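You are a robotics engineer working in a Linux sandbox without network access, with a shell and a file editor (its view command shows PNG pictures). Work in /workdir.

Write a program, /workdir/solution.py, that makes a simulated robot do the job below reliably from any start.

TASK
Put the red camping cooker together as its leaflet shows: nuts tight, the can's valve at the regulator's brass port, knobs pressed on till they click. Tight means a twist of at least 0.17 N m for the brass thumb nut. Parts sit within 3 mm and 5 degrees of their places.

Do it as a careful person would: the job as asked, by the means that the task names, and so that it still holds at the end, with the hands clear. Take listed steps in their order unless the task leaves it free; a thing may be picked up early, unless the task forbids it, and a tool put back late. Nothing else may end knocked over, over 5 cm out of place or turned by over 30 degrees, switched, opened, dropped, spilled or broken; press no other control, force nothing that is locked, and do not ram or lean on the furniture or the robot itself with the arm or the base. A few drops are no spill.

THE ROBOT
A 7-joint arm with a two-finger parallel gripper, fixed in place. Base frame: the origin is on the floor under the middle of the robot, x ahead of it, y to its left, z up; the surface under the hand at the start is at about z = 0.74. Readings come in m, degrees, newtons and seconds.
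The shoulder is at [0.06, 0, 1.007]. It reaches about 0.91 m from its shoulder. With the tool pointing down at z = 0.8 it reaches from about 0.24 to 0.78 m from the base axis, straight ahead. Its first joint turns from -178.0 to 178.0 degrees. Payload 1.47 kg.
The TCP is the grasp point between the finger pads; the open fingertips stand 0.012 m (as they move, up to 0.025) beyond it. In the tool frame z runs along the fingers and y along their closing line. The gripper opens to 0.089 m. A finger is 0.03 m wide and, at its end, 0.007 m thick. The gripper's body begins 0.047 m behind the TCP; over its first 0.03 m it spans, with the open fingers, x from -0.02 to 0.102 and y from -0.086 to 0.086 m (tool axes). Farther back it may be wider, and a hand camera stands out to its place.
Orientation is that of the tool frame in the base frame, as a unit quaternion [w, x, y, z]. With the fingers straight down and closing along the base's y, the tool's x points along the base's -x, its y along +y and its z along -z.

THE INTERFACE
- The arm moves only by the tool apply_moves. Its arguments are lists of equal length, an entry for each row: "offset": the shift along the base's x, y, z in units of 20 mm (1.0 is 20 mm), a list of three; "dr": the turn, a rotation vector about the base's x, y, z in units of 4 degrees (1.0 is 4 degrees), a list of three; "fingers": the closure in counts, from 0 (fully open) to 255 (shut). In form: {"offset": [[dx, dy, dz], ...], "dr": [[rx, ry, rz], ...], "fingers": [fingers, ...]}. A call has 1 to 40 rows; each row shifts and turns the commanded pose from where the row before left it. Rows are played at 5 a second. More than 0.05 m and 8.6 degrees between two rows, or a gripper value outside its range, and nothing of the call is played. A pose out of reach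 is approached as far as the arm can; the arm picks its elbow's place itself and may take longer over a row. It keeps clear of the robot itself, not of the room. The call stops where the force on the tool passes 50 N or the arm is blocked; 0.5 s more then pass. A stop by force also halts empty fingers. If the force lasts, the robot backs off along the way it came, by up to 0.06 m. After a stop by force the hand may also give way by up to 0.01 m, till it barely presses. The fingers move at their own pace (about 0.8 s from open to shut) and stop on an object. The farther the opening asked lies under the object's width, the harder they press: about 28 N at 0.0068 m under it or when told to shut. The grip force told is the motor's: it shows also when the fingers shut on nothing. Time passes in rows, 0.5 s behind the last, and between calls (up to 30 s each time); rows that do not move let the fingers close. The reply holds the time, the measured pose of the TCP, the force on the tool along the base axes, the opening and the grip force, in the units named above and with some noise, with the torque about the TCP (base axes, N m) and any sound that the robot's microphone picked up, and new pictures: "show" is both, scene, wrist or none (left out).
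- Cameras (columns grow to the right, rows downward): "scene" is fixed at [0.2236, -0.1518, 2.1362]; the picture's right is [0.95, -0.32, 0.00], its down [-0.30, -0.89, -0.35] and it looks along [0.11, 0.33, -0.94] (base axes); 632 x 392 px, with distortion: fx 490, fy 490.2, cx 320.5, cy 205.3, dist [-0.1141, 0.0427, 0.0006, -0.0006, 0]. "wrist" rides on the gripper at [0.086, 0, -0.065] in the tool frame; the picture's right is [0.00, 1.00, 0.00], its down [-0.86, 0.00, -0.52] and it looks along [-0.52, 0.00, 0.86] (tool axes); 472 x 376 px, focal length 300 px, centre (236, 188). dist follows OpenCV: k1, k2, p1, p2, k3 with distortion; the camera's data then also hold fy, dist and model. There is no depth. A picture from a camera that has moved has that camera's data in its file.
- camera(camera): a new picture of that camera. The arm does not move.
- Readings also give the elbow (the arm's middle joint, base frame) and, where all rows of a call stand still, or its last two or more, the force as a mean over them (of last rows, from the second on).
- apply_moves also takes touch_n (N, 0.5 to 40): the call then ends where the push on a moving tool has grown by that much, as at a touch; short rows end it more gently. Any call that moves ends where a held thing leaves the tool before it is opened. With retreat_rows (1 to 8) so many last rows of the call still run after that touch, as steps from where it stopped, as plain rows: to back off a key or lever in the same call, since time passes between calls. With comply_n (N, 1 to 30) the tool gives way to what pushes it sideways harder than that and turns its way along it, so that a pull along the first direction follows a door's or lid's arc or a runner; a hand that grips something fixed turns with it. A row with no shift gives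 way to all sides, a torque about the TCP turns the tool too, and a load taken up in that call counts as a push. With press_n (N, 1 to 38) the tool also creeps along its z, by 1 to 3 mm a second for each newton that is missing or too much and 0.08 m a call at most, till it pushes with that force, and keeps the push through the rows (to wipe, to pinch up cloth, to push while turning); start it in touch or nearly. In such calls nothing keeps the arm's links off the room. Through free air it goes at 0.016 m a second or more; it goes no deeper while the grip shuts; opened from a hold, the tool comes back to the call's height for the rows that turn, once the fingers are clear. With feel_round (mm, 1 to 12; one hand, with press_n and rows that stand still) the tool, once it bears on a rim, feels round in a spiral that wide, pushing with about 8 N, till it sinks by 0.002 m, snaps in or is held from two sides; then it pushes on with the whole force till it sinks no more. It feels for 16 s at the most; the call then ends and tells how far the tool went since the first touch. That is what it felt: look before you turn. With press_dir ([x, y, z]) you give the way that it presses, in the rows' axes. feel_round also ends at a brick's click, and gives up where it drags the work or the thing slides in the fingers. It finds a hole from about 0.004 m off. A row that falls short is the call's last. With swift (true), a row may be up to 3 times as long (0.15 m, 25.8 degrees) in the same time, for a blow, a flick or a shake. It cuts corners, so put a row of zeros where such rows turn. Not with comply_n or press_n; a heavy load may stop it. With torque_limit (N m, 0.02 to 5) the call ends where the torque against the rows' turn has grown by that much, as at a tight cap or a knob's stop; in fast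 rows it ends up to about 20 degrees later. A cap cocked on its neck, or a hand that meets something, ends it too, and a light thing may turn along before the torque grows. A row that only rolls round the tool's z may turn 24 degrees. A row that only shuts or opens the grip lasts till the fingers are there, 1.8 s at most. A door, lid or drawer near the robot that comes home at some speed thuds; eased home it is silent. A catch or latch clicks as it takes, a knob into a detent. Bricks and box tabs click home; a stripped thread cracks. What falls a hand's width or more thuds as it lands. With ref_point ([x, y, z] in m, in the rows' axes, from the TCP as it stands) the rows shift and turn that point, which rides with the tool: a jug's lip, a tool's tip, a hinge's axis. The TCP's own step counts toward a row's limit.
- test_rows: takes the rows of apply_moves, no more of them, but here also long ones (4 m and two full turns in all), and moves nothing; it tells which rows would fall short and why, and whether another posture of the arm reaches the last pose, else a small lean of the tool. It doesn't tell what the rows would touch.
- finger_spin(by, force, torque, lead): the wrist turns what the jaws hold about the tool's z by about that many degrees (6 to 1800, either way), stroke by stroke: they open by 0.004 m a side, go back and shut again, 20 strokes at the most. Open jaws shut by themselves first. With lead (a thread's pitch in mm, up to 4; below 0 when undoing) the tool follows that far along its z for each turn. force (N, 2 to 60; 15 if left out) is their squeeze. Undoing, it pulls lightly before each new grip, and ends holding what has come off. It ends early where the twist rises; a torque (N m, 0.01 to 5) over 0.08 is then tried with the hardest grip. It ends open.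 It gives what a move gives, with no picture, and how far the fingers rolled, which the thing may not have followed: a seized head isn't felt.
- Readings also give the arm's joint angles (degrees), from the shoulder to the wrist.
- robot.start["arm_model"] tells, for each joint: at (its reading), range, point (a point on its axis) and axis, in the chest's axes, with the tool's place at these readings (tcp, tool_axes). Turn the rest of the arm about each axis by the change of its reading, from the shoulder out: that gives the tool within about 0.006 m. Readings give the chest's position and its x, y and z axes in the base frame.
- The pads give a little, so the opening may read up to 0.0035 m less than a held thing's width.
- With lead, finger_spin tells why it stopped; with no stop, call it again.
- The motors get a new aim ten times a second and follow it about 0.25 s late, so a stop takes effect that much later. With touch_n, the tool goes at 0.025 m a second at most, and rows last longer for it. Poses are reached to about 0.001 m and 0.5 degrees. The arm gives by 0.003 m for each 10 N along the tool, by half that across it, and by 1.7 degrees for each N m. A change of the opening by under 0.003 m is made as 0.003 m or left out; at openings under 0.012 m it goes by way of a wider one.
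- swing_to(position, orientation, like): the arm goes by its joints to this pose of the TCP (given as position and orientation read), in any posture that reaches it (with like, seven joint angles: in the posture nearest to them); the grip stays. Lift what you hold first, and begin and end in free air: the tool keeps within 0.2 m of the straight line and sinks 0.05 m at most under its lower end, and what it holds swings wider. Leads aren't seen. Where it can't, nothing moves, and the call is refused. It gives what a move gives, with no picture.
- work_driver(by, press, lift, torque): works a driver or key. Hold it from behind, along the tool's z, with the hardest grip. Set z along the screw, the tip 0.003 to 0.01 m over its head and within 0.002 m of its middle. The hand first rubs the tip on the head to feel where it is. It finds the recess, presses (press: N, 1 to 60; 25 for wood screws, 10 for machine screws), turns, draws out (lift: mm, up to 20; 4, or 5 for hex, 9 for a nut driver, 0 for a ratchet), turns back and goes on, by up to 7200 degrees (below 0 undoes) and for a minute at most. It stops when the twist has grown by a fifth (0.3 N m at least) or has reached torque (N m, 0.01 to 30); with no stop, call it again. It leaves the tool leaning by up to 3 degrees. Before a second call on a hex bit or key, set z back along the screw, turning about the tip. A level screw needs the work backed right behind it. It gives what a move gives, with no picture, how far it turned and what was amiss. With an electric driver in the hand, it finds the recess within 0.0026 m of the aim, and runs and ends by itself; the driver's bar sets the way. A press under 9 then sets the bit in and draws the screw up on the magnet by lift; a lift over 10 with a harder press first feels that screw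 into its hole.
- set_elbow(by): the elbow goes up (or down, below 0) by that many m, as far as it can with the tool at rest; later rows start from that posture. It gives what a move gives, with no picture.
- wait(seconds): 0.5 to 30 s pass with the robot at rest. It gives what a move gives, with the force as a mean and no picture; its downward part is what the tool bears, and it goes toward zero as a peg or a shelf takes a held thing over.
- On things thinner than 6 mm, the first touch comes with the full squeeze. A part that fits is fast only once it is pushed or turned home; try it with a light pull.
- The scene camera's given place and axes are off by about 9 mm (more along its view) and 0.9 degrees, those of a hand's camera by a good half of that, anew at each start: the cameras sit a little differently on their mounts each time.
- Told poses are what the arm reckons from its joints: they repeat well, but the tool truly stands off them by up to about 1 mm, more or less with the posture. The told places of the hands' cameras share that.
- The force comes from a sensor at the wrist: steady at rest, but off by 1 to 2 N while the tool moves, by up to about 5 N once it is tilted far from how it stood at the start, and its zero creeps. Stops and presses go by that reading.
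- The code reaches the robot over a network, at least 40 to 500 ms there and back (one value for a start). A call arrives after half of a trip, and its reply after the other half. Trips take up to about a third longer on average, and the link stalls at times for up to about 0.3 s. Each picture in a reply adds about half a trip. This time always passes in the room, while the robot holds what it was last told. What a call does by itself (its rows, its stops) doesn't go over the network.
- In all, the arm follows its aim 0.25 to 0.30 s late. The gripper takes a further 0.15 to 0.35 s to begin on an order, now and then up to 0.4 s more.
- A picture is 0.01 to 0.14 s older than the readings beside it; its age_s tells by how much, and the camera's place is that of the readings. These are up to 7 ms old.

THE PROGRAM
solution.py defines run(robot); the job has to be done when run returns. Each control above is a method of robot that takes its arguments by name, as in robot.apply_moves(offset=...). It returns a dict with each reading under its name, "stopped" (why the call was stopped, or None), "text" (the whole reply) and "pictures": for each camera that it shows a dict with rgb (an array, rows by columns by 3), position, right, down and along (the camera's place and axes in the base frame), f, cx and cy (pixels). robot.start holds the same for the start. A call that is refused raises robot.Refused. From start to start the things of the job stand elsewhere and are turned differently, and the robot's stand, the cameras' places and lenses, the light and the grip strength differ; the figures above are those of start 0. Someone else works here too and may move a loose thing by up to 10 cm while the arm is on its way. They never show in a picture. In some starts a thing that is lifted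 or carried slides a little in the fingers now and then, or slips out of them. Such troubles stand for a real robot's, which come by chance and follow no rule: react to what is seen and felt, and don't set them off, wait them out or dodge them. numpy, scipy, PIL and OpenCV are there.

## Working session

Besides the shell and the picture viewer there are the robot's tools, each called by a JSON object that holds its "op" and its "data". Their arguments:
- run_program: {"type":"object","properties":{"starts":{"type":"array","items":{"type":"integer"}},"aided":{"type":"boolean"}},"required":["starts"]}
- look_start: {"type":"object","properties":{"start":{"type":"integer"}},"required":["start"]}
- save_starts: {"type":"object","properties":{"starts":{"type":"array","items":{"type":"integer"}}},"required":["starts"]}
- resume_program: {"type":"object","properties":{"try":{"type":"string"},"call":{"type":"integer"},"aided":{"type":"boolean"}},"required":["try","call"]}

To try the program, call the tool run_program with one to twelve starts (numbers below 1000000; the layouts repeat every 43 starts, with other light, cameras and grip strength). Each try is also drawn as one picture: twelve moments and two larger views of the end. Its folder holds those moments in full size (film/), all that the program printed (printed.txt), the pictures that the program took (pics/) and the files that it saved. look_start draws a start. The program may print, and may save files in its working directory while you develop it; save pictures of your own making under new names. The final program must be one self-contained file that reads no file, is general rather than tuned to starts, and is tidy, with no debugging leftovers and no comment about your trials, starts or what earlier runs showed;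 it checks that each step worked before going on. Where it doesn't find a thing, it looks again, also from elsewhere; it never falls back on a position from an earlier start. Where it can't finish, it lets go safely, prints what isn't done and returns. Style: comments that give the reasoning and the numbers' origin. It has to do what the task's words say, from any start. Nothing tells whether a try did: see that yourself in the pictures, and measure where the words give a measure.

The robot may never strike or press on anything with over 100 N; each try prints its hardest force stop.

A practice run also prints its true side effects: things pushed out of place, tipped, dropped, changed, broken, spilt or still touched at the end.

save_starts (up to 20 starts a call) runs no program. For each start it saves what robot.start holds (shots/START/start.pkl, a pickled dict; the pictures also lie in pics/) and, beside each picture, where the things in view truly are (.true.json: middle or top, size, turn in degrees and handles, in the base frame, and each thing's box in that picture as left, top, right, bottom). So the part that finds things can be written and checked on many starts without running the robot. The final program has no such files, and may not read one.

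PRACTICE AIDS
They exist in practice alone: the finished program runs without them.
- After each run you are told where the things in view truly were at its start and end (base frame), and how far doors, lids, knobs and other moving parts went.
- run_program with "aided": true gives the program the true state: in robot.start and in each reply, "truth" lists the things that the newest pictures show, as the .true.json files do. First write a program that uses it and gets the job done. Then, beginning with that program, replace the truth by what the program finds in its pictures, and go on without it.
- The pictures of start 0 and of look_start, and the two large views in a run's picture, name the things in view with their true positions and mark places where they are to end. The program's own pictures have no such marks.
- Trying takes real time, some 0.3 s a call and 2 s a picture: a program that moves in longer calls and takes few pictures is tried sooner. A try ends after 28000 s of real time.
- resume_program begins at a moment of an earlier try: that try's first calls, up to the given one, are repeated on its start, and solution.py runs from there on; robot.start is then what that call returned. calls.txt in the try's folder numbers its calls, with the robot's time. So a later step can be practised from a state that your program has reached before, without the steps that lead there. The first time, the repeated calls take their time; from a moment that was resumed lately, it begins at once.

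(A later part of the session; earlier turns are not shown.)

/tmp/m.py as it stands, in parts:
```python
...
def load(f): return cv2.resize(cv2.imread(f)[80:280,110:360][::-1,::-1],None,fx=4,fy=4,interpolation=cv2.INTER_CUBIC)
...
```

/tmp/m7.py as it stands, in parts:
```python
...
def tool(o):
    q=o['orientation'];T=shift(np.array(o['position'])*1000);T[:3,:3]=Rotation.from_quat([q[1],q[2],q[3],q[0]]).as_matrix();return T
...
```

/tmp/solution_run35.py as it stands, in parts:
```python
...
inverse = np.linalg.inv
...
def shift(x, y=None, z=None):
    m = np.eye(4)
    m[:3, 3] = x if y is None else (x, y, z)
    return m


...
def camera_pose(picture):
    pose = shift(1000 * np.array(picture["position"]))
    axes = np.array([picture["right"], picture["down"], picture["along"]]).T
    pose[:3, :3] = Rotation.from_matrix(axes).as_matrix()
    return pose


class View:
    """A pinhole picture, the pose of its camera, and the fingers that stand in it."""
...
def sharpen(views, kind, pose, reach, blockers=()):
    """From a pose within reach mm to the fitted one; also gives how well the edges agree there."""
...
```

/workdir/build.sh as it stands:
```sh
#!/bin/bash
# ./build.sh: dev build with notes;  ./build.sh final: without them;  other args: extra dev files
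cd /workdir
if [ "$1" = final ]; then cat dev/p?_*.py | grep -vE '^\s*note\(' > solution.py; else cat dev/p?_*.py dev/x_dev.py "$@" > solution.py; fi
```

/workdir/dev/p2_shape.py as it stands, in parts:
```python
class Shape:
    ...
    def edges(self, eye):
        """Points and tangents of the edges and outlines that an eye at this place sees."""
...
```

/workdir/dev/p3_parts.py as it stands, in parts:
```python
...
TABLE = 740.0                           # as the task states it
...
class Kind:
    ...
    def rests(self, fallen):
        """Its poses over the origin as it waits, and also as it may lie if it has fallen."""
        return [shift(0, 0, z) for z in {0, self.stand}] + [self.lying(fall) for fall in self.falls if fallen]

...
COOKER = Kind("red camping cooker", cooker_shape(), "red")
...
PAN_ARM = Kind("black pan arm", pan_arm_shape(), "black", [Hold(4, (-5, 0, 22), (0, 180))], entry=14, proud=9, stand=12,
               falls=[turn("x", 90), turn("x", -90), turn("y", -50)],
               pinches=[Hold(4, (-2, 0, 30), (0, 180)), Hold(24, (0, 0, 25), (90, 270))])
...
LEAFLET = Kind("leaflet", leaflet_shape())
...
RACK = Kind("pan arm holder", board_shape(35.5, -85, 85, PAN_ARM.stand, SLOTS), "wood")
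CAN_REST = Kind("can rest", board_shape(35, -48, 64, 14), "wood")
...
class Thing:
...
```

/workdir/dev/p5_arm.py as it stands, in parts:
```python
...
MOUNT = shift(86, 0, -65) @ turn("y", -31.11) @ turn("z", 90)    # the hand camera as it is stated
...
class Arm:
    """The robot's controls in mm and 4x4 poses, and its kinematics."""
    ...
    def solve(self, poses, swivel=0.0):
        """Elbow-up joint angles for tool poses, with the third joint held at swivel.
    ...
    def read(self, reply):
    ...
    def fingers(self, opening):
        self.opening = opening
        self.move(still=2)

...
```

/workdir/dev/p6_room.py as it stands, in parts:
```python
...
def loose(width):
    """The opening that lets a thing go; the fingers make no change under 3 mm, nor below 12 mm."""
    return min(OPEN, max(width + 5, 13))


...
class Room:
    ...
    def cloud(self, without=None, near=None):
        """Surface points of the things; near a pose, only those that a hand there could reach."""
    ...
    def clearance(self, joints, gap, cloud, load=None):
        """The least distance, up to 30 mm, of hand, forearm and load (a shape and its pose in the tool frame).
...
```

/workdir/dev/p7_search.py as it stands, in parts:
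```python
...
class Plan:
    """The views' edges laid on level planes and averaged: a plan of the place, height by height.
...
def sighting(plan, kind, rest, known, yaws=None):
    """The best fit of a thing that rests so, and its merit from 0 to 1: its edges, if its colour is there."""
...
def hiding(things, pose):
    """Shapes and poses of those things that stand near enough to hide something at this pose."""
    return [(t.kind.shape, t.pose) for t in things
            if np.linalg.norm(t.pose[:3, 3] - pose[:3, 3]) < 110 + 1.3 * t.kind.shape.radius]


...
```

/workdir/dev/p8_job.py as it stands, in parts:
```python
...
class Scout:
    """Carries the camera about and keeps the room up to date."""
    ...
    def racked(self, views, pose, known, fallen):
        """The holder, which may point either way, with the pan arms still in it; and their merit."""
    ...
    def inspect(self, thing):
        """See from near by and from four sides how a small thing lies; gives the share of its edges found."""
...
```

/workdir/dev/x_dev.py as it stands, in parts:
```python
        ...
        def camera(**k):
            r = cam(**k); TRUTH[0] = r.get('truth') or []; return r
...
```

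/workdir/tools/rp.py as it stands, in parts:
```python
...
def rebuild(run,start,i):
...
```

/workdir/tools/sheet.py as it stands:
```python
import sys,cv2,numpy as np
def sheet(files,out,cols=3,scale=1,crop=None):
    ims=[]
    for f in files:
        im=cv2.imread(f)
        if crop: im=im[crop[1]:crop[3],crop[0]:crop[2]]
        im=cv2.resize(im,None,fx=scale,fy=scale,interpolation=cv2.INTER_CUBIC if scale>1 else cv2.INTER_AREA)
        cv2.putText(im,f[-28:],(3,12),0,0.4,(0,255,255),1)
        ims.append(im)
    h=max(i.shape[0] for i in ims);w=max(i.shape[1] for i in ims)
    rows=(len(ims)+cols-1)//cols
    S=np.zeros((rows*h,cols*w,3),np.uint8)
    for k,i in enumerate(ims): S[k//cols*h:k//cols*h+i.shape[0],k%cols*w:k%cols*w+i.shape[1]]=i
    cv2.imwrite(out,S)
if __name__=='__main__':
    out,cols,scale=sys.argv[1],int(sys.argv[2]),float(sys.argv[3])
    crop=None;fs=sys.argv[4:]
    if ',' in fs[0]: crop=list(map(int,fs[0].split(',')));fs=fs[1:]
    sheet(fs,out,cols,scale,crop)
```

```bash
cd /workdir && tail -42 runs/042_start82/notes.txt | cut -c1-210; echo; cat runs/042_start89/notes.txt | cut -c1-200
```

```text
  [25] t=224 held brass thumb nut d=[ 0.2 -0.1  0.  -0.1 -0.4  0.5] f=0.00 gap=24.3 T[ 0.7 -0.2  0.1] tilt0/0
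  [26] t=231 held brass thumb nut d=[-0.2 -0.5 -0.3  0.  -0.   0. ] f=0.69 gap=24.3 T[0.7 0.4 0.8] tilt0/0
  [27] t=231 refit red camping cooker d=[ 0.3 -0.  -0.2 -0.   0.   0. ] f=0.93 gap=24.3 T[0.2 0.2 0.5] tilt0/0 yaw-0
  [28] t=232 held brass thumb nut d=[-0.1 -0.2 -0.1  0.  -0.   0. ] f=0.65 gap=24.3 T[0.5 0.7 1.2] tilt0/0
  [29] t=232 refit red camping cooker d=[-0.1  0.1 -0.  -0.   0.   0. ] f=0.94 gap=24.3 T[0.3 0.1 0.5] tilt0/0 yaw-0
  t=237 lowered [-0.   0.   6.2] [0.3 0.5 0.5] stopped in row 10: the force on the tool changed by as much 
  t=265 spin 855.70 None None 360.00 [12.6  9.1]
  t=294 spin 853.90 None None 360.00 [18.4 10.9]
  t=323 spin 852.40 None None 360.00 [21.6 11.5]
  t=352 spin 850.40 None None 360.00 [23.6 11.6]
  t=382 spin 849.20 None None 360.00 [24.4 12. ]
  t=411 spin 847.40 None None 360.00 [24.7 12.1]
  t=424 spin 848.10 the twist at the wrist rose to the torque asked for None 10.00 [21.7 27.3]
  [30] t=431 refit red camping cooker d=[ 0.3  0.3 -0.1 -0.   0.  -0.1] f=0.91 gap=36.9 T[-0.  -0.2  0.6] tilt0/0 yaw-0
  [31] t=431 refit brass thumb nut d=[-0.1  0.1  0.1  0.4 -1.6 -0.1] f=0.79 gap=36.9 T[ 0.2 -0.4  1. ] tilt0/2
  t=431 sits brass thumb nut [-0.3 -0.3  0.1  1.4 -0.8 -0.1] 0.79
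  t=431 way brass thumb nut 0 0 0.92 0.25 False
  [32] t=437 refit brass thumb nut d=[-0.7 -0.3 -0.2  0.  -0.   0. ] f=0.80 gap=36.9 T[0.5 0.2 0.2] tilt0/0
  [33] t=442 refit brass thumb nut d=[-0.1 -0.  -0.   0.  -0.  -0. ] f=0.76 gap=36.9 T[0.6 0.2 0.2] tilt0/0
  [34] t=442 refit brass thumb nut d=[-0.  -0.  -0.1  0.  -0.   0. ] f=0.76 gap=36.9 T[0.6 0.2 0.2] tilt0/0
  [35] t=444 held brass thumb nut d=[-0.1  0.3 -0.  -0.3 -0.2 -0.3] f=0.00 gap=24.9 T[ 0.7 -0.1  0.2] tilt0/0
  [36] t=451 held brass thumb nut d=[-0.3 -0.3 -0.1  0.  -0.   0. ] f=0.65 gap=24.9 T[ 0.8 -0.3  0.6] tilt0/0
  [37] t=451 refit red camping cooker d=[-0.6 -0.4 -0.  -0.   0.  -0. ] f=0.87 gap=24.9 T[0.6 0.3 0.6] tilt0/0 yaw-0
  [38] t=453 held brass thumb nut d=[-0.1 -0.2 -0.3  0.  -0.   0. ] f=0.69 gap=24.9 T[0.8 0.5 1.5] tilt0/0
  [39] t=453 refit red camping cooker d=[-0.  -0.1  0.  -0.   0.  -0. ] f=0.88 gap=24.9 T[0.6 0.4 0.6] tilt0/0 yaw-0
  t=457 lowered [-0.  -0.3  6.2] [-0.5  0.4 -3.5] stopped in row 9: the force on the tool changed by as much a
  t=477 spin 873.00 the grip shut on nothing None 160.00 [  8.2 -13.3]
  t=479 spin 873.30 the jaws are shut, and hold nothing None 0.00 [  8.2 -13.3]
  t=481 spin 873.30 the jaws are shut, and hold nothing None 0.00 [  8.2 -13.3]
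  t=483 spin 873.30 the jaws are shut, and hold nothing None 0.00 [  8.2 -13.3]
  t=486 spin 873.30 the jaws are shut, and hold nothing None 0.00 [  8.2 -13.3]
  t=488 spin 873.30 the jaws are shut, and hold nothing None 0.00 [  8.2 -13.3]
  t=490 spin 873.30 the jaws are shut, and hold nothing None 0.00 [  8.2 -13.3]
  t=492 spin 873.30 the jaws are shut, and hold nothing None 0.00 [  8.2 -13.3]
  t=494 spin 873.30 the jaws are shut, and hold nothing None 0.00 [  8.2 -13.3]
  t=496 spin 873.30 the jaws are shut, and hold nothing None 0.00 [  8.2 -13.3]
  t=498 spin 873.30 the jaws are shut, and hold nothing None 0.00 [  8.2 -13.3]
  t=500 spin 873.30 the jaws are shut, and hold nothing None 0.00 [  8.2 -13.3]
  t=502 spin 873.30 the jaws are shut, and hold nothing None 0.00 [  8.2 -13.3]
  t=504 spin 873.30 the jaws are shut, and hold nothing None 0.00 [  8.2 -13.3]
  t=508 TROUBLE a brass thumb nut does not get tight
t=514 cpu 43.968120997

  t=7 cooker [555.2  31.6 740.    0.   -0.  -91.6] 0.85
  t=31 mount [ 7.7  1.8  1.3 -0.3 -0.2  1.1] [551.1  24.8 739.1   0.   -0.  -92.7] 6 0.93
  t=56 table [588.3  20.4 740.   -0.   -0.  -90.7] 0.50
  t=79 table [588.8  20.7 740.   -0.    0.  -90.7] 0.47
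t=87 cpu 9.829862555
```

```bash
cd /workdir && ls runs/042_start65 runs/042_start65/film; grep -n finger_spin runs/042_start65/calls.txt | head -3 | cut -c1-400; grep -n -B3 finger_spin runs/042_start65/calls.txt | head -5 | cut -c1-300; grep -n finger_spin runs/042_start82/calls.txt | cut -c1-200 | head -10; grep -h -A1 -E "lowered" runs/0{35,42}_start*/notes.txt | grep -B1 spin | grep -v '^--' | cut -c1-100 | sed 's/stopped in row.*//' | paste - - | head -50
```

```text
runs/042_start65:
calls.txt
film
film.png
log.pkl
notes.txt
pics
printed.txt
solution.py

runs/042_start65/film:
00_0s.png
01_17s.png
02_28s.png
03_44s.png
04_63s.png
05_101s.png
06_118s.png
07_141s.png
08_159s.png
09_188s.png
10_221s.png
11_259s.png
119:119 220.8 s finger_spin
120:120 222.9 s finger_spin
121:121 225.1 s finger_spin
116-116 195.3 s camera
117-117 196.7 s apply_moves
118-118 199.1 s apply_moves
119:119 220.8 s finger_spin
120:120 222.9 s finger_spin
149:149 265.4 s finger_spin
150:150 294.1 s finger_spin
151:151 322.9 s finger_spin
152:152 352.2 s finger_spin
153:153 381.9 s finger_spin
154:154 411.3 s finger_spin
155:155 424.0 s finger_spin
182:182 477.0 s finger_spin
183:183 479.1 s finger_spin
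184:184 481.2 s finger_spin
  t=221 lowered [-0.3  0.1  5.8] [-0.4  0.1  0.8] 	  t=250 spin 856.50 None None 360.00 [8.1 6. ]
  t=440 lowered [-0.6 -0.6  6.1] [-0.1 -0.3 -0.3] 	  t=459 spin 856.30 None None 360.00 [-25.8 164. ]
  t=510 lowered [0.2 0.2 5.6] [-0.1  0.8 -0.5] 	  t=539 spin 856.70 None None 360.00 [9.1 8.4]
  t=263 lowered [0.  0.1 5.7] [-0.1 -0.1  0. ] 	  t=283 spin 857.30 None None 360.00 [-22.7 163.9]
  t=490 lowered [-0.5 -0.6  6. ] [ 0.8 -0.8  0.4] 	  t=509 spin 857.40 None None 360.00 [-24.8 165.6]
  t=258 lowered [-0.3  0.2  5.2] [0.1 0.  0. ] 	  t=287 spin 857.40 None None 360.00 [6.6 3. ]
  t=513 lowered [-0.4  0.3  6.2] [-0.6  0.3  0.2] 	  t=542 spin 856.60 None None 360.00 [-2.5 -0.5]
  t=212 lowered [-0.3 -0.2  6.3] [ 0.2  0.4 -0.2] 	  t=240 spin 856.80 None None 360.00 [2.  0.1]
  t=435 lowered [-0.3  0.5  6.9] [ 0.1 -0.2 -0.6] 	  t=455 spin 856.00 None None 360.00 [-24.3 166.5]
  t=262 lowered [-0.5 -0.5  5.8] [ 0.   0.1 -0.4] 	  t=290 spin 857.20 None None 360.00 [12.6  8.6]
  t=229 lowered [ 0.5 -0.1  5.8] [-0.4  0.1 -0.2] 	  t=258 spin 856.50 None None 360.00 [4. 7.]
  t=456 lowered [0.2 0.5 6.1] [-0.8  0.1  0. ] 	  t=485 spin 856.80 None None 360.00 [-0.9  3.1]
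  t=220 lowered [-0.4  0.4  5.4] [-0.3 -0.2 -0.2] 	  t=250 spin 857.20 None None 360.00 [ 2.8 -0.3]
  t=452 lowered [-0.  -0.3  5.6] [ 0.2 -0.1  0.1] 	  t=482 spin 855.80 None None 360.00 [-3.1 -3.5]
  t=259 lowered [ 0.2 -0.1  6.3] [0.2 0.  1. ] 	  t=279 spin 856.00 None None 360.00 [-19.8 168.3]
  t=538 lowered [0.  0.  5.7] [ 0.1 -0.4  0.6] 	  t=558 spin 857.00 None None 360.00 [-38.9 175. ]
  t=216 lowered [-0.2 -0.   6. ] [ 0.2 -0.1  0.7] 	  t=236 spin 856.50 None None 360.00 [-23.5 174.7]
  t=221 lowered [-0.3 -0.1  5.8] [ 0.4  0.6 -0.1] 	  t=250 spin 856.90 None None 360.00 [-0.1 -7.1]
  t=447 lowered [-0.5 -0.   6.1] [0.5 0.1 0.2] 	  t=476 spin 857.10 None None 360.00 [-4.1  4.5]
  t=207 lowered [-0.3  0.   5.5] [-0.6 -0.1  0.8] 	  t=236 spin 857.60 None None 360.00 [7.8 6.1]
  t=431 lowered [-0.5 -0.2  5.8] [-0.3  0.4  0.9] 	  t=459 spin 857.50 None None 360.00 [5.8 6.4]
  t=199 lowered [0.3 1.  5.9] [ 1.7  1.6 -2.9] 	  t=221 spin 865.90 the grip shut on nothing None 170.00 [ 7.1 -7.7]
  t=200 lowered [-0.4 -0.2  5.7] [-0.5  0.9  0.7] 	  t=229 spin 857.30 None None 360.00 [0.9 6.3]
  t=235 lowered [-0.1  0.2  5.7] [ 0.3 -0.3  0.5] 	  t=264 spin 856.80 None None 360.00 [3.8 8.1]
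  t=499 lowered [0.3 0.2 6.6] [-0.1  0.5  0. ] 	  t=528 spin 857.10 None None 360.00 [0.8 4.9]
  t=211 lowered [-0.1 -0.6  7.4] [-0.2  0.2 -0.8] 	  t=239 spin 860.50 None None 360.00 [12.7  8.6]
  t=458 lowered [-0.1  0.1  6.6] [-0.2  0.1  0.3] 	  t=487 spin 857.20 None None 360.00 [9.6 6.5]
  t=272 lowered [ 0.  -0.4  5.6] [ 0.4 -0.1  0.1] 	  t=301 spin 857.40 None None 360.00 [8.9 5.5]
  t=493 lowered [-0.5  0.1  6.2] [0.1 0.7 0.6] 	  t=522 spin 857.60 None None 360.00 [6.9 8.4]
  t=237 lowered [-0.   0.   6.2] [0.3 0.5 0.5] 	  t=265 spin 855.70 None None 360.00 [12.6  9.1]
  t=457 lowered [-0.  -0.3  6.2] [-0.5  0.4 -3.5] 	  t=477 spin 873.00 the grip shut on nothing None 160.00 [  8.2 -13.3]
  t=221 lowered [ 0.3 -0.6  5.9] [-0.1  0.5 -0.8] 	  t=250 spin 856.80 None None 360.00 [ 7.1 -3.5]
  t=451 lowered [ 0.  -0.6  6.1] [-0.1  0.6 -0.8] 	  t=470 spin 857.30 None None 360.00 [-24.  175.4]
  t=199 lowered [ 0.1 -0.1  5.5] [-0.3  0.4  0.3] 	  t=219 spin 856.00 None None 360.00 [-25.6 173.9]
  t=418 lowered [-0.1 -0.2  5.8] [-0.2  0.3  0.8] 	  t=438 spin 857.70 None None 360.00 [-28.9 172. ]
  t=197 lowered [ 0.2 -0.4  6. ] [-0.8 -0.6  0.1] 	  t=218 spin 856.40 None None 360.00 [-27.6 162.5]
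  t=698 lowered [0.5 0.1 6.8] [ 0.1 -0.1  0. ] 	  t=727 spin 857.50 None None 360.00 [ -3.3 -11.2]
```

```bash
cd /workdir && cat dev/x_a7.py; ls runs/042_start65/pics | tail -3; sed -n 112,140p runs/042_start65/calls.txt | tr '\n' ';'; python3 tools/sheet.py v/a.png 2 1.0 runs/042_start65/film/10_221s.png runs/042_start65/film/11_259s.png 2>&1 | tail -2
```

```text
def run(robot):
    arm = Arm(robot)
    arm.opening = 47
    for q in ([49.2, 8.5, 0., 141.2, 88.2, 62.9, -146.5], [60.2,-4.3,1.2,139.5,42.5,37.2,55.4],[96.3,9.9,0.,139.4,-89.6,61.9,146.],[35.8,-16.,2.9,162.5,-86.5,15.2,-70.1],[76.9,14.8,0.,165.2,15.1,-54.,0.]):
        try: arm.swing(np.array(q)); r = 'ok ' + str(arm.joints.round())
        except Trouble as e: r = str(e)[:420]
        print(q, r)
    print(open('notes.txt').read())
137_wrist.png
139_wrist.json
139_wrist.png
112 191.3 s swing_to;113 192.3 s apply_moves;114 192.4 s camera;115 195.1 s apply_moves;116 195.3 s camera;117 196.7 s apply_moves;118 199.1 s apply_moves;119 220.8 s finger_spin;120 222.9 s finger_spin;121 225.1 s finger_spin;122 227.3 s finger_spin;123 229.5 s finger_spin;124 231.7 s finger_spin;125 233.9 s finger_spin;126 236.1 s finger_spin;127 238.2 s finger_spin;128 240.4 s finger_spin;129 242.6 s finger_spin;130 244.7 s finger_spin;131 247.0 s finger_spin;132 249.2 s finger_spin;133 251.0 s apply_moves;134 253.1 s apply_moves;135 254.6 s apply_moves;136 256.1 s apply_moves;137 258.2 s swing_to;138 259.2 s apply_moves;
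```

View /workdir/v/a.png

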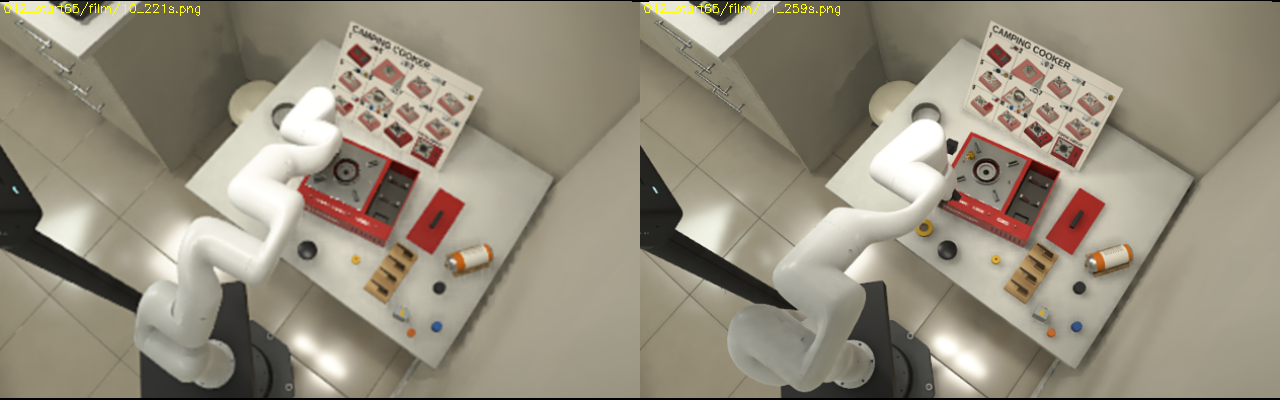

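```bash
cd /workdir && cat > dev/x_a8.py <<'EOF'
def run(robot):
    def nuts(r):
        return [(t['centre'], t.get('yaw'), t.get('tilt')) for t in (robot.camera(camera='wrist').get('truth') or []) if 'nut' in t['name']][:2]
    print(robot.start['text'][:900]); print(nuts(0))
    r = robot.finger_spin(by=360, force=15, torque=0.25, lead=1.0)
    print(r['text'][:900]); print(nuts(0))
EOF
./build.sh dev/x_a8.py
```

```text
(no output)
```

{"op": "resume_program", "data": {"try": "042_start65", "call": 118, "aided": true}}

```text
start 65: the program ran to its end; ended at 229 s after 3 calls; force stops 0; side effects: none; picture: runs/043_start65/film.png
truly, at the start (base frame, m): red camping cooker middle [0.522, 0.428, 0.784], turned -36.0 degrees; burner body middle [0.341, 0.56, 0.767], turned 55.0 degrees; brass flame ring middle [0.297, 0.35, 0.749], turned 37.0 degrees; black burner top middle [0.355, 0.274, 0.748], turned 130.0 degrees; steel drip plate middle [0.18, 0.522, 0.748], turned -44.0 degrees; wind guard ring middle [0.347, 0.717, 0.754], turned 95.0 degrees; black pan arm middle [0.533, 0.134, 0.774], turned -45.0 degrees; black pan arm middle [0.563, 0.164, 0.774], turned -45.0 degrees; black pan arm middle [0.593, 0.194, 0.774], turned -45.0 degrees; black pan arm middle [0.622, 0.223, 0.774], turned -45.0 degrees; gas regulator middle [0.581, 0.057, 0.767], turned -38.0 degrees; slim butane can middle [0.794, 0.175, 0.771], turned -82.0 degrees; red bay cover middle [0.738, 0.308, 0.753], turned -44.0 degrees; brass thumb nut middle [0.411, 0.236, 0.751], turned -122.0 degrees; brass thumb nut middle [0.486, 0.225, 0.751], turned 125.0 degrees; black gas knob middle [0.703, 0.112, 0.75], turned -24.0 degrees
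truly, at the end (base frame, m): red camping cooker middle [0.522, 0.428, 0.784], turned -35.0 degrees; burner body middle [0.496, 0.468, 0.797], turned 49.0 degrees; brass flame ring middle [0.297, 0.35, 0.749], turned 37.0 degrees; black burner top middle [0.355, 0.274, 0.748], turned 130.0 degrees; steel drip plate middle [0.496, 0.468, 0.824], turned -35.0 degrees; wind guard ring middle [0.347, 0.717, 0.754], turned 95.0 degrees; black pan arm middle [0.533, 0.134, 0.774], turned -45.0 degrees; black pan arm middle [0.563, 0.164, 0.774], turned -45.0 degrees; black pan arm middle [0.593, 0.194, 0.774], turned -45.0 degrees; black pan arm middle [0.622, 0.223, 0.774], turned -45.0 degrees; gas regulator middle [0.581, 0.057, 0.767], turned -38.0 degrees; slim butane can middle [0.794, 0.175, 0.771], turned -82.0 degrees; red bay cover middle [0.738, 0.308, 0.753], turned -44.0 degrees; brass thumb nut middle [0.436, 0.511, 0.835], turned -89.0 degrees; brass thumb nut middle [0.486, 0.225, 0.751], turned 125.0 degrees; black gas knob middle [0.703, 0.112, 0.75], turned -24.0 degrees
t: 199.1
position: [0.436, 0.5112, 0.8574]
orientation: [-0.002, 0.888, 0.46, 0.002]
wrist_force: [1.7, 1.6, -2.9]
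wrist_torque: [0.06, -0.09, -0.02]
finger_gap: 0.0241
grip_force: 22.2
joint angles: [52.8, 37.9, 1.2, 81.7, -0.7, 60.1, -0.6]
elbow: [0.193, 0.177, 1.2062]
joints allow a turn about the tool's z of: [190.0, -190.0]
chest position: [0.0002, 0.0001, 1.0069]
chest axes: [[1.0, 0.0, -0.0001], [0.0, 1.0, -0.0001], [0.0001, 0.0001, 1.0]]
stopped in row 9: the force on the tool changed by as much as was asked; the commanded pose now lies on the row's line, as far along as the tool got
[([0.436, 0.511, 0.836], -88.0, 0), ([0.486, 0.225, 0.751], 125.0, 0)]
t: 228.8
position: [0.4355, 0.511, 0.8579]
orientation: [-0.005, 0.891, 0.455, 0.0]
wrist_force: [0.0, 0.0, 0.2]
mean force: [0.05, 0.07, 0.22]
wrist_torque: [0.01, 0.0, -0.02]
finger_gap: 0.036
grip_force: 0.2
joint angles: [47.1, 38.1, 8.8, 81.9, -5.7, 60.2, 2.7]
elbow: [0.205, 0.168, 1.206]
chest position: [0.0001, -0.0, 1.0069]
chest axes: [[1.0, 0.0, 0.0], [0.0, 1.0, 0.0], [0.0, 0.0, 1.0]]
fingers rolled: 360.0
strokes: 4
[([0.436, 0.511, 0.835], -89.0, 0), ([0.486, 0.225, 0.751], 125.0, 0)]
```

```bash
cd /workdir && cat > dev/x_a8.py <<'EOF'
def run(robot):
    def nuts(r):
        return [(t['centre'], t.get('yaw'), t.get('tilt')) for t in (robot.camera(camera='wrist').get('truth') or []) if 'nut' in t['name']][:2]
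    r = robot.finger_spin(by=360, force=15, torque=0.25, lead=1.0)
    print(r['text'][:900]); print(nuts(0))
EOF
./build.sh dev/x_a8.py; python3 - <<'EOF'
import pickle
L=pickle.load(open('/workdir/runs/042_start82/log.pkl','rb'))
for i in (37,38,39):
    print(i,[(t['centre'],t.get('tilt')) for t in L[i]['truth'] if 'nut' in t['name']])
EOF
```

```text
37 [([0.299, 0.509, 0.83], 0), ([0.404, 0.406, 0.868], 0)]
38 [([0.299, 0.509, 0.83], 0), ([0.403, 0.406, 0.85], 0)]
39 [([0.299, 0.509, 0.83], 0), ([0.403, 0.406, 0.85], 0)]
```

{"op": "resume_program", "data": {"try": "042_start65", "call": 118, "aided": true}}

```text
start 65: the program ran to its end; ended at 228 s after 2 calls; force stops 0; side effects: none; picture: runs/044_start65/film.png
truly, at the start (base frame, m): red camping cooker middle [0.522, 0.428, 0.784], turned -36.0 degrees; burner body middle [0.341, 0.56, 0.767], turned 55.0 degrees; brass flame ring middle [0.297, 0.35, 0.749], turned 37.0 degrees; black burner top middle [0.355, 0.274, 0.748], turned 130.0 degrees; steel drip plate middle [0.18, 0.522, 0.748], turned -44.0 degrees; wind guard ring middle [0.347, 0.717, 0.754], turned 95.0 degrees; black pan arm middle [0.533, 0.134, 0.774], turned -45.0 degrees; black pan arm middle [0.563, 0.164, 0.774], turned -45.0 degrees; black pan arm middle [0.593, 0.194, 0.774], turned -45.0 degrees; black pan arm middle [0.622, 0.223, 0.774], turned -45.0 degrees; gas regulator middle [0.581, 0.057, 0.767], turned -38.0 degrees; slim butane can middle [0.794, 0.175, 0.771], turned -82.0 degrees; red bay cover middle [0.738, 0.308, 0.753], turned -44.0 degrees; brass thumb nut middle [0.411, 0.236, 0.751], turned -122.0 degrees; brass thumb nut middle [0.486, 0.225, 0.751], turned 125.0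 degrees; black gas knob middle [0.703, 0.112, 0.75], turned -24.0 degrees
truly, at the end (base frame, m): red camping cooker middle [0.522, 0.428, 0.784], turned -36.0 degrees; burner body middle [0.496, 0.468, 0.797], turned 49.0 degrees; brass flame ring middle [0.297, 0.35, 0.749], turned 37.0 degrees; black burner top middle [0.355, 0.274, 0.748], turned 130.0 degrees; steel drip plate middle [0.496, 0.468, 0.824], turned -35.0 degrees; wind guard ring middle [0.347, 0.717, 0.754], turned 95.0 degrees; black pan arm middle [0.533, 0.134, 0.774], turned -45.0 degrees; black pan arm middle [0.563, 0.164, 0.774], turned -45.0 degrees; black pan arm middle [0.593, 0.194, 0.774], turned -45.0 degrees; black pan arm middle [0.622, 0.223, 0.774], turned -45.0 degrees; gas regulator middle [0.581, 0.057, 0.767], turned -38.0 degrees; slim butane can middle [0.794, 0.175, 0.771], turned -82.0 degrees; red bay cover middle [0.738, 0.308, 0.753], turned -44.0 degrees; brass thumb nut middle [0.436, 0.511, 0.835], turned -91.0 degrees; brass thumb nut middle [0.486, 0.225, 0.751], turned 125.0 degrees; black gas knob middle [0.703, 0.112, 0.75], turned -24.0 degrees
t: 228.1
position: [0.4358, 0.5111, 0.862]
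orientation: [0.001, 0.891, 0.455, 0.001]
wrist_force: [0.1, 0.1, 0.4]
mean force: [0.15, 0.0, 0.36]
wrist_torque: [-0.01, 0.02, -0.02]
finger_gap: 0.036
grip_force: 0.1
joint angles: [47.4, 37.9, 8.6, 81.3, -6.2, 61.1, 3.1]
elbow: [0.204, 0.168, 1.2062]
chest position: [0.0001, -0.0, 1.0069]
chest axes: [[1.0, 0.0, 0.0], [0.0, 1.0, 0.0], [0.0, 0.0, 1.0]]
fingers rolled: 360.0
strokes: 4
[([0.436, 0.511, 0.835], -91.0, 0), ([0.486, 0.225, 0.751], 125.0, 0)]
```

```bash
cd /workdir && cat > dev/x_a8.py <<'EOF'
def run(robot):
    def nuts(r):
        return [(t['centre'], t.get('yaw'), t.get('tilt')) for t in (robot.camera(camera='wrist').get('truth') or []) if 'nut' in t['name']][:1]
    arm = Arm(robot)
    arm.fingers(loose(24.4)); print(arm.tool[:3, 3], arm.force, arm.gap)
    for i in range(3):
        arm.read(robot.finger_spin(by=360, force=15, torque=0.25, lead=1.0))
        print(arm.tool[:3, 3], arm.force, arm.gap, arm.reply['stopped'], nuts(0))
EOF
./build.sh dev/x_a8.py
```

```text
(no output)
```

{"op": "resume_program", "data": {"try": "042_start65", "call": 118, "aided": true}}

```text
start 65: the program ran to its end; ended at 289 s after 7 calls; force stops 0; side effects: none; picture: runs/045_start65/film.png
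truly, at the start (base frame, m): red camping cooker middle [0.522, 0.428, 0.784], turned -36.0 degrees; burner body middle [0.341, 0.56, 0.767], turned 55.0 degrees; brass flame ring middle [0.297, 0.35, 0.749], turned 37.0 degrees; black burner top middle [0.355, 0.274, 0.748], turned 130.0 degrees; steel drip plate middle [0.18, 0.522, 0.748], turned -44.0 degrees; wind guard ring middle [0.347, 0.717, 0.754], turned 95.0 degrees; black pan arm middle [0.533, 0.134, 0.774], turned -45.0 degrees; black pan arm middle [0.563, 0.164, 0.774], turned -45.0 degrees; black pan arm middle [0.593, 0.194, 0.774], turned -45.0 degrees; black pan arm middle [0.622, 0.223, 0.774], turned -45.0 degrees; gas regulator middle [0.581, 0.057, 0.767], turned -38.0 degrees; slim butane can middle [0.794, 0.175, 0.771], turned -82.0 degrees; red bay cover middle [0.738, 0.308, 0.753], turned -44.0 degrees; brass thumb nut middle [0.411, 0.236, 0.751], turned -122.0 degrees; brass thumb nut middle [0.486, 0.225, 0.751], turned 125.0 degrees; black gas knob middle [0.703, 0.112, 0.75], turned -24.0 degrees
truly, at the end (base frame, m): red camping cooker middle [0.522, 0.428, 0.784], turned -36.0 degrees; burner body middle [0.496, 0.468, 0.797], turned 49.0 degrees; brass flame ring middle [0.297, 0.35, 0.749], turned 37.0 degrees; black burner top middle [0.355, 0.274, 0.748], turned 130.0 degrees; steel drip plate middle [0.496, 0.468, 0.824], turned -35.0 degrees; wind guard ring middle [0.347, 0.717, 0.754], turned 95.0 degrees; black pan arm middle [0.533, 0.134, 0.774], turned -45.0 degrees; black pan arm middle [0.563, 0.164, 0.774], turned -45.0 degrees; black pan arm middle [0.593, 0.194, 0.774], turned -45.0 degrees; black pan arm middle [0.622, 0.223, 0.774], turned -45.0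 degrees; gas regulator middle [0.581, 0.057, 0.767], turned -38.0 degrees; slim butane can middle [0.794, 0.175, 0.771], turned -82.0 degrees; red bay cover middle [0.738, 0.308, 0.753], turned -44.0 degrees; brass thumb nut middle [0.436, 0.511, 0.833], turned -90.0 degrees; brass thumb nut middle [0.486, 0.225, 0.751], turned 125.0 degrees; black gas knob middle [0.703, 0.112, 0.75], turned -24.0 degrees
[435.3 511.  859.5] [ 0.1  0.1 -0.2] 29.3
[435.8 511.1 858.5] [0.  0.2 0.2] 36.0 None [([0.436, 0.511, 0.835], -90.0, 0)]
[435.9 510.5 857.8] [0.1 0.1 0.1] 36.0 None [([0.436, 0.511, 0.834], -90.0, 0)]
[435.7 510.2 856.9] [ 0.1 -0.1  0.5] 36.0 None [([0.436, 0.511, 0.833], -90.0, 0)]
```

{"op": "resume_program", "data": {"try": "042_start82", "call": 181, "aided": true}}

```text
start 82: the program ran to its end; ended at 546 s after 7 calls; force stops 0; side effects: none; picture: runs/046_start82/film.png
truly, at the start (base frame, m): red camping cooker middle [0.371, 0.414, 0.784], turned -45.0 degrees; burner body middle [0.281, 0.611, 0.767], turned 86.0 degrees; brass flame ring middle [0.194, 0.579, 0.749], turned -137.0 degrees; black burner top middle [0.19, 0.346, 0.748], turned -82.0 degrees; steel drip plate middle [0.061, 0.502, 0.748], turned -52.0 degrees; wind guard ring middle [0.224, 0.728, 0.754], turned 87.0 degrees; black pan arm middle [0.375, 0.129, 0.774], turned -43.0 degrees; black pan arm middle [0.404, 0.159, 0.774], turned -43.0 degrees; black pan arm middle [0.433, 0.19, 0.774], turned -43.0 degrees; black pan arm middle [0.461, 0.221, 0.774], turned -43.0 degrees; gas regulator middle [0.549, 0.076, 0.767], turned 105.0 degrees; slim butane can middle [0.703, 0.244, 0.771], turned -62.0 degrees; red bay cover middle [0.585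, 0.31, 0.753], turned -38.0 degrees; brass thumb nut middle [0.25, 0.259, 0.751], turned 141.0 degrees; brass thumb nut middle [0.297, 0.173, 0.751], turned 11.0 degrees; black gas knob middle [0.482, 0.095, 0.75], turned -156.0 degrees
truly, at the end (base frame, m): red camping cooker middle [0.371, 0.414, 0.784], turned -45.0 degrees; burner body middle [0.351, 0.458, 0.797], turned 73.0 degrees; brass flame ring middle [0.194, 0.579, 0.749], turned -137.0 degrees; steel drip plate middle [0.352, 0.458, 0.824], turned -45.0 degrees; wind guard ring middle [0.224, 0.728, 0.754], turned 87.0 degrees; black pan arm middle [0.375, 0.129, 0.774], turned -43.0 degrees; black pan arm middle [0.404, 0.159, 0.774], turned -43.0 degrees; black pan arm middle [0.433, 0.19, 0.774], turned -43.0 degrees; black pan arm middle [0.461, 0.221, 0.774], turned -43.0 degrees; gas regulator middle [0.549, 0.076, 0.767], turned 105.0 degrees; slim butane can middle [0.703, 0.244, 0.771], turned -62.0 degrees; red bay cover middle [0.585, 0.31, 0.753], turned -38.0 degrees; brass thumb nut middle [0.403, 0.406, 0.833], turned 26.0 degrees; black gas knob middle [0.482, 0.095, 0.75], turned -156.0 degrees; orange spark button middle [0.336, 0.239, 0.748], turned -157.0 degrees; blue lock knob middle [0.592, 0.031, 0.752], turned -92.0 degrees
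[403.1 406.7 860.2] [-0.2  0.7 -0.4] 29.1
[402.  406.  859.9] [0.1 0.3 0.1] 38.1 None [([0.3, 0.509, 0.83], 115.0, 0)]
[401.8 406.  858.4] [-0.2  0.6 -0.2] 38.1 None [([0.3, 0.509, 0.83], 115.0, 0)]
[401.4 406.  857.2] [-0.2  0.6  0. ] 38.1 None [([0.3, 0.509, 0.83], 115.0, 0)]
```

```bash
cd /workdir && grep -A40 "t=924 TROUBLE" -B7 runs/042_start74/notes.txt | cut -c1-200; grep -h " lift " runs/042_start*/notes.txt | cut -c1-200
```

```text
  t=899 sits black pan arm [ 0.2 -0.2  0.1 -0.9  0.7 -0.1] 0.73
  t=899 way black pan arm 0 0 0.69 0.29 False
  [92] t=909 refit black pan arm d=[-1.1  0.8  0.6  0.   0.  -0.4] f=0.87 gap=16.8 T[ 0.1 -0.1 -0.6] tilt0/0 yaw-0
  [93] t=914 refit black pan arm d=[ 0.2 -0.2 -0.   0.  -0.   0.1] f=0.92 gap=16.8 T[-0.1  0.1 -0.6] tilt0/0 yaw-0
  [94] t=914 refit black pan arm d=[-0.   0.2  0.1  0.  -0.   0. ] f=0.81 gap=16.8 T[-0.  -0.1 -0.7] tilt0/0 yaw-0
  [95] t=917 held black pan arm d=[ 0.4  0.   0.   0.  -0.3 -0.5] f=0.00 gap=4.0 T[-0.5 -0.1 -0.7] tilt0/0 yaw0
  t=920 lift stopped in row 9: the held thing left the tool; the commanded pose is now the measured one
  t=924 TROUBLE the black pan arm did not come up
  found black pan arm [ 418.5 -104.4  742. ] m=0.68 T[  9.  -43.8  32. ] tilt0/90 yaw2
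  t=942 way black pan arm 0 0 0.55 0.29 False
  [96] t=954 refit black pan arm d=[-0.1  1.7  0.6  0.  -0.   1.4] f=0.81 gap=16.8 T[-0.1 -0.4 -0.6] tilt0/0 yaw-1
  [97] t=960 refit black pan arm d=[-0.2 -0.2 -0.   0.  -0.  -0.3] f=0.84 gap=16.8 T[ 0.1 -0.2 -0.6] tilt0/0 yaw-0
  [98] t=960 refit black pan arm d=[ 0.   0.1 -0.2  0.  -0.   0.1] f=0.82 gap=16.8 T[ 0.1 -0.3 -0.4] tilt0/0 yaw-0
  [99] t=962 held black pan arm d=[ 0.1  0.  -0.   0.   0.1  0.6] f=0.00 gap=4.0 T[ 0.1 -0.3 -0.4] tilt0/0 yaw0
  [100] t=972 held black pan arm d=[ 0.  0.  0. -0.  0.  0.] f=0.00 gap=4.0 T[ 0.2  0.6 -0.6] tilt0/0 yaw-0
  [101] t=972 refit red camping cooker d=[ 0.2 -0.1  0.3  0.   0.  -0. ] f=0.83 gap=4.0 T[-0.5  0.8 -0.7] tilt0/0 yaw-0
  [102] t=974 held black pan arm d=[ 0.  0.  0. -0. -0. -0.] f=0.00 gap=4.0 T[-0.2  0.5 -0.3] tilt0/0 yaw0
  [103] t=974 refit red camping cooker d=[ 0.1 -0.  -0.2  0.   0.  -0. ] f=0.84 gap=4.0 T[-0.6  0.9 -0.5] tilt0/0 yaw-0
  t=980 lowered [ 0.3  0.6 -0.1] [0.4 0.8 1. ] stopped in row 17: the force on the tool changed by as much 
  [104] t=988 refit red camping cooker d=[ 0.  -0.1  0.2  0.   0.  -0. ] f=0.84 gap=12.7 T[-0.6  1.  -0.6] tilt0/0 yaw-0
  [105] t=988 refit black pan arm d=[-0.1  0.8 -0.4  0.1  0.6  0.3] f=0.83 gap=12.7 T[ 0.5  0.  -0.2] tilt0/1 yaw-0
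  t=988 sits black pan arm [ 0.6  0.4 -0.3  0.5  0.3  0.3] 0.83
  t=988 way black pan arm 0 0 0.56 0.50 False
  [106] t=999 refit black pan arm d=[-0.6  1.8  0.2  0.   0.   0.2] f=0.81 gap=16.8 T[ 0.4 -0.1 -0.2] tilt0/0 yaw-0
  [107] t=1005 refit black pan arm d=[ 0.3 -0.1 -0.  -0.   0.   0.1] f=0.76 gap=16.8 T[ 0.1 -0.  -0.2] tilt0/0 yaw-0
  [108] t=1005 refit black pan arm d=[-0.   0.1  0.3  0.   0.  -0. ] f=0.78 gap=16.8 T[ 0.2 -0.1 -0.5] tilt0/0 yaw-0
  [109] t=1007 held black pan arm d=[-0.1 -0.   0.  -0.  -0.3 -0. ] f=0.00 gap=4.0 T[-0.6 -0.1 -0.5] tilt0/0 yaw-0
  [110] t=1018 held black pan arm d=[ 0.  0.  0. -0.  0. -0.] f=0.00 gap=4.0 T[ 0.1  0.2 -0.5] tilt0/0 yaw0
  [111] t=1018 refit red camping cooker d=[ 0.   0.6  0.3  0.  -0.   0. ] f=0.83 gap=4.0 T[-0.6  0.4 -0.9] tilt0/0 yaw-0
  [112] t=1020 held black pan arm d=[ 0.  0.  0.  0.  0. -0.] f=0.00 gap=4.0 T[-0.7  0.3 -0.6] tilt0/0 yaw0
  [113] t=1020 refit red camping cooker d=[ 0.1 -0.2 -0.2  0.  -0.   0. ] f=0.92 gap=4.0 T[-0.7  0.6 -0.7] tilt0/0 yaw-0
  t=1026 lowered [ 0.2  0.1 -0.2] [0.1 1.  0.8] stopped in row 17: the force on the tool changed by as much 
  [114] t=1034 refit red camping cooker d=[-0.   0.1 -0.1  0.   0.  -0. ] f=0.84 gap=12.7 T[-0.7  0.4 -0.6] tilt0/0 yaw-0
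  [115] t=1034 refit black pan arm d=[-0.3 -0.9 -0.3 -1.7  0.5 -0. ] f=0.83 gap=12.7 T[-0.1  0.8 -0.4] tilt0/2 yaw-0
  t=1034 sits black pan arm [-0.1  0.3 -0.1  1.5  0.8 -0. ] 0.83
  t=1034 TROUBLE there is no room to take the black pan arm and put it in its place
t=1042 cpu 61.89235311
  t=688 lift stopped in row 9: the held thing left the tool; the commanded pose is now the measured one
  t=789 lift stopped in row 6: the held thing left the tool; the commanded pose is now the measured one
  t=920 lift stopped in row 9: the held thing left the tool; the commanded pose is now the measured one
  t=785 lift stopped in row 7: the held thing left the tool; the commanded pose is now the measured one
  t=402 lift stopped in row 9: the held thing left the tool; the commanded pose is now the measured one
  t=1064 lift stopped in row 9: the held thing left the tool; the commanded pose is now the measured one
```

```bash
cd /workdir && tail -12 runs/042_start74/calls.txt | tr '\n' ';'; echo; awk '$2>920 && $2<945' runs/042_start74/calls.txt | tr '\n' ';'; echo; cat tools/rp.py; cat /tmp/d3.py; grep -E "found black pan|racked|found pan" runs/042_start74/notes.txt
```

```text
421 1021.7 s apply_moves;422 1026.1 s apply_moves;423 1027.8 s apply_moves;424 1029.9 s apply_moves;425 1030.1 s camera;426 1033.0 s swing_to;427 1034.1 s apply_moves;428 1034.2 s camera;429 1038.2 s apply_moves;430 1040.0 s apply_moves;431 1041.3 s swing_to;432 1042.4 s apply_moves;
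359 921.5 s apply_moves;360 923.6 s apply_moves;361 925.1 s apply_moves;362 926.8 s apply_moves;363 928.9 s apply_moves;364 931.3 s apply_moves;365 935.2 s swing_to;366 936.3 s apply_moves;367 936.5 s camera;368 940.7 s swing_to;369 941.9 s apply_moves;370 942.0 s camera;
exec(open('/workdir/tools/dv.py').read());exec(open('/workdir/dev/x_dev.py').read())
import re
def rebuild(run,start,i):
    d=f'/workdir/runs/{run:03d}_start{start}'
    log=pickle.load(open(d+'/log.pkl','rb'));e=log[i]
    txt=open(d+'/notes.txt').read()
    tb=np.array(re.search(r' table \[(.*?)\]',txt)[1].split(),float)
    arm=Arm(FakeRobot(start%43));room=Room(arm);room.set_table(screw(tb))
    room.things=[Thing(KINDS[n],p) for n,p in e['things']]
    th=Thing(KINDS[e['name']],e['pose'])
    if th.kind is COOKER: room.things.insert(0,th)
    else: room.things.append(th)
    arm.tool=e['tool'];arm.gap=e['gap']
    return room,th,e
exec(open('/workdir/tools/rp.py').read())
KINDS['junk']=Kind('junk',NUT.shape)
for a in sys.argv[1:]:
    run,start,i=map(int,a.split(':')[:3])
    room,th,e=rebuild(run,start,i);arm=room.arm;k=th.kind
    room.things=[t for t in room.things if not (t.kind.name=='junk' and t.pose[2,3]>790)]
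    room.things.sort(key=lambda t:t.kind is not COOKER)
    if a.endswith('f'): th.pose=th.pose@shift(0,0,k.shape.box[1,2])@turn('x',180)
    seat=[[h for h in room.things if h.kind is s[1]][0].pose@s[2] for s in STEPS if s[0] is k][0]
    print(a,k.name,th.pose[:3,3],'axis rel radial',round(wrap(heading(th.pose[:3,2])-heading(th.pose[:3,3]))),th.pose[2,:3])
    t=time.time()
    try:
        pick,put,spot=room.way(th,seat);end=seat if spot is None else spot
        print('  take',round(lean_of(th.pose@pick.hand)),pick.width,round(pick.cost,1),'put',round(lean_of(end@put.hand)),round(put.cost,1),'spot',spot is not None and (spot[:3,3],spot[2,2].round(2),round(wrap(heading(spot[:3,2])-heading(spot[:3,3])))),f'{time.time()-t:.0f}s')
    except Trouble as x: print('  ',x)
  t=64 racked [82.7 83.6 70.6 71.8]
  t=64 racked [46.6 44.5 51.2 38. ]
  found pan arm holder [ 385.5 -135.6  740. ] m=0.77 
  found black pan arm [ 418.5 -104.4  742. ] m=0.68 T[  9.  -43.8  32. ] tilt0/90 yaw2
```

```bash
cd /workdir && ./build.sh && cat > /tmp/a.py <<'EOF'
exec(open('/workdir/tools/rp.py').read())
room,th,e=rebuild(42,74,115)
for t in room.things:
    if t.kind in (PAN_ARM,RACK): print(t.kind.name,t.pose[:3,3],t.pose[2,:3])
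EOF
OMP_NUM_THREADS=1 python3 /tmp/a.py; ls runs/042_start74/pics | grep png | tail -32 | tr '\n' ' '
```

```text
pan arm holder [ 385.5 -135.6  740. ] [-0.  0.  1.]
black pan arm [576.2  55.3 819.4] [-0. -0.  1.]
black pan arm [576.3 169.6 819.1] [-0.  0.  1.]
black pan arm [ 418.5 -104.4  742. ] [-0.  1. -0.]
black pan arm [463.  167.5 819.2] [-0.  0.  1.]
357_wrist.png 360_wrist.png 364_wrist.png 367_wrist.png 371_wrist.png 373_wrist.png 378_wrist.png 380_wrist.png 386_wrist.png 389_wrist.png 393_wrist.png 396_wrist.png 400_wrist.png 402_wrist.png 412_wrist.png 416_wrist.png 420_wrist.png 423_wrist.png 427_wrist.png 429_wrist.png 435_wrist.png 437_wrist.png 442_wrist.png 445_wrist.png 450_wrist.png 453_wrist.png 457_wrist.png 459_wrist.png 465_wrist.png 467_wrist.png 472_wrist.png 475_wrist.png 
```

```bash
cd /workdir && grep -c camera runs/042_start74/calls.txt; ls runs/042_start74/pics | grep -c png; grep camera runs/042_start74/calls.txt | tail -20 | tr '\n' ';'; cd runs/042_start74/pics; for f in 402 412 416; do python3 -c "
import json;d=json.load(open('${f}_wrist.json'));print($f,d.get('position'),d.get('t'))"; done; cd ../../..; python3 tools/sheet.py v/a.png 3 1.0 runs/042_start74/pics/{402,412,416}_wrist.png
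```

```text
109
111
355 914.6 s camera;357 916.8 s camera;367 936.5 s camera;370 942.0 s camera;374 949.9 s camera;377 954.2 s camera;381 960.1 s camera;383 962.3 s camera;389 971.9 s camera;391 974.0 s camera;396 984.0 s camera;399 988.2 s camera;403 994.7 s camera;406 999.0 s camera;410 1004.9 s camera;412 1007.0 s camera;418 1018.0 s camera;420 1020.2 s camera;425 1030.1 s camera;428 1034.2 s camera;402 [0.3641, -0.229, 0.8653] None
412 [0.4226, -0.0048, 0.9972] None
416 [0.3066, -0.2907, 0.9974] None
```

View /workdir/v/a.png

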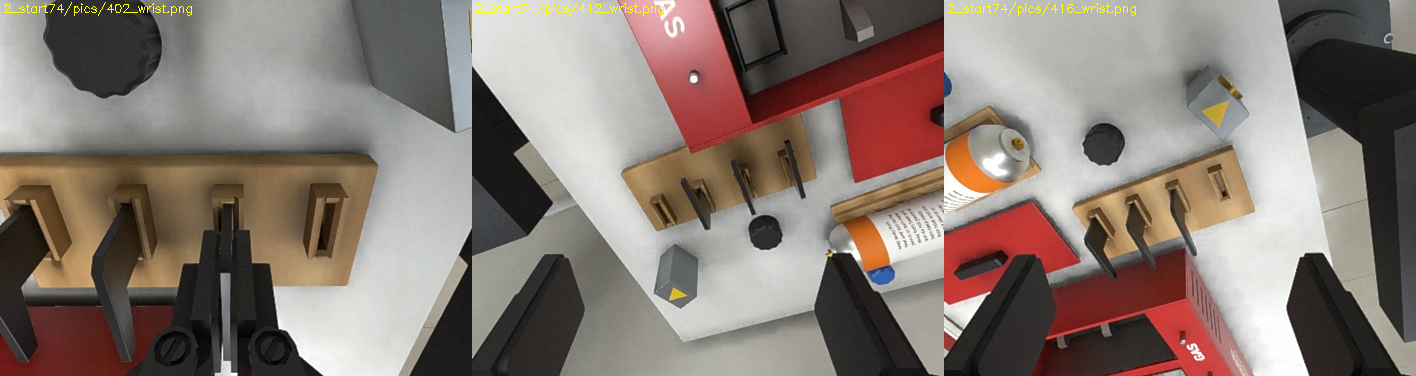

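```bash
cd /workdir && cat >> tools/rp.py <<'EOF'
import json
from PIL import Image
def picview(run,start,n,e,gap=88.8):
    d=f'/workdir/runs/{run:03d}_start{start}/pics/{n:03d}_wrist'
    p=json.load(open(d+'.json'));p['rgb']=np.array(Image.open(d+'.png').convert('RGB'))
    tool=camera_pose(p)@inverse(MOUNT)
    return View(p,tool@inverse(e['tool'])@e['cam'],tool,gap)
def scout(room):
    s=Scout.__new__(Scout);s.room,s.arm,s.cooker,s.held=room,room.arm,[t for t in room.things if t.kind is COOKER][0],None
    return s
def say(*a): print(*a)
EOF
cat > /tmp/a.py <<'EOF'
exec(open('/workdir/tools/rp.py').read())
room,th,e=rebuild(42,74,95);th.lost=True
s=scout(room)
for t in room.things: t.mounted = t.kind is COOKER or t.pose[2,3]>765
V=[picview(42,74,n,e) for n in (412,416)]
plan=Plan(V,shift(*th.pose[:2,3],TABLE),200,200,[t for t in room.things if t.kind in (COOKER,LEAFLET)])
known=[t for t in room.things if not t.lost and t.kind is not CAN_REST]
for rest in PAN_ARM.rests(True):
    pose,m=sighting(plan,PAN_ARM,rest,known);b=hiding(known,pose)
    print(pose[:3,3],round(m,2),[(len(v.edges(PAN_ARM.shape,pose,b)[0]),len(v.edges(PAN_ARM.shape,pose)[0])) for v in V])
    if m>.6: bad=pose
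print(th.pose[:3,3],sharpen(V,PAN_ARM,th.pose,2,hiding(known,th.pose))[1])
rack=[t for t in room.things if t.kind is RACK][0]
print(s.racked(V,rack.pose,[t for t in known if t.mounted],True)[1])
room,th,e=rebuild(42,74,115);s=scout(room);room.arm.gap=12.7
def visit(goals):
    j,m=room.arm.solve(goals);c=room.cloud();cl=np.array([room.clearance(q,12.7,c) for q in j[m>3]]);print(len(goals),(m>3).sum(),np.sort(cl)[-4:]);return []
s.visit=visit
s.inspect(Thing(PAN_ARM,bad))
EOF
OMP_NUM_THREADS=1 python3 /tmp/a.py
```

```text
[207.5   9.3 740. ] 0.2 [(0, 0), (249, 249)]
[ 398.9 -183.9  752. ] 0.21 [(196, 225), (230, 249)]
[ 419.1 -105.4  742. ] 0.69 [(0, 248), (118, 263)]
[475.1 -76.9 742. ] 0.57 [(0, 228), (60, 256)]
[ 210.8 -234.9  749.2] 0.24 [(105, 105), (172, 172)]
[ 364.5 -147.4  752.7] 0.7038425059259988
   racked [44.1 93.3 79.7 81.5]
   racked [43.2 52.6 51.8 40.5]
0.8481444369440654
48 25 [ 5.7  6.4  9.5 13. ]
48 44 [12.4 12.7 12.8 13.5]
48 42 [ 6.6  9.6 10.  11.1]
48 30 [ 1.1  3.7  6.6 10.1]
```

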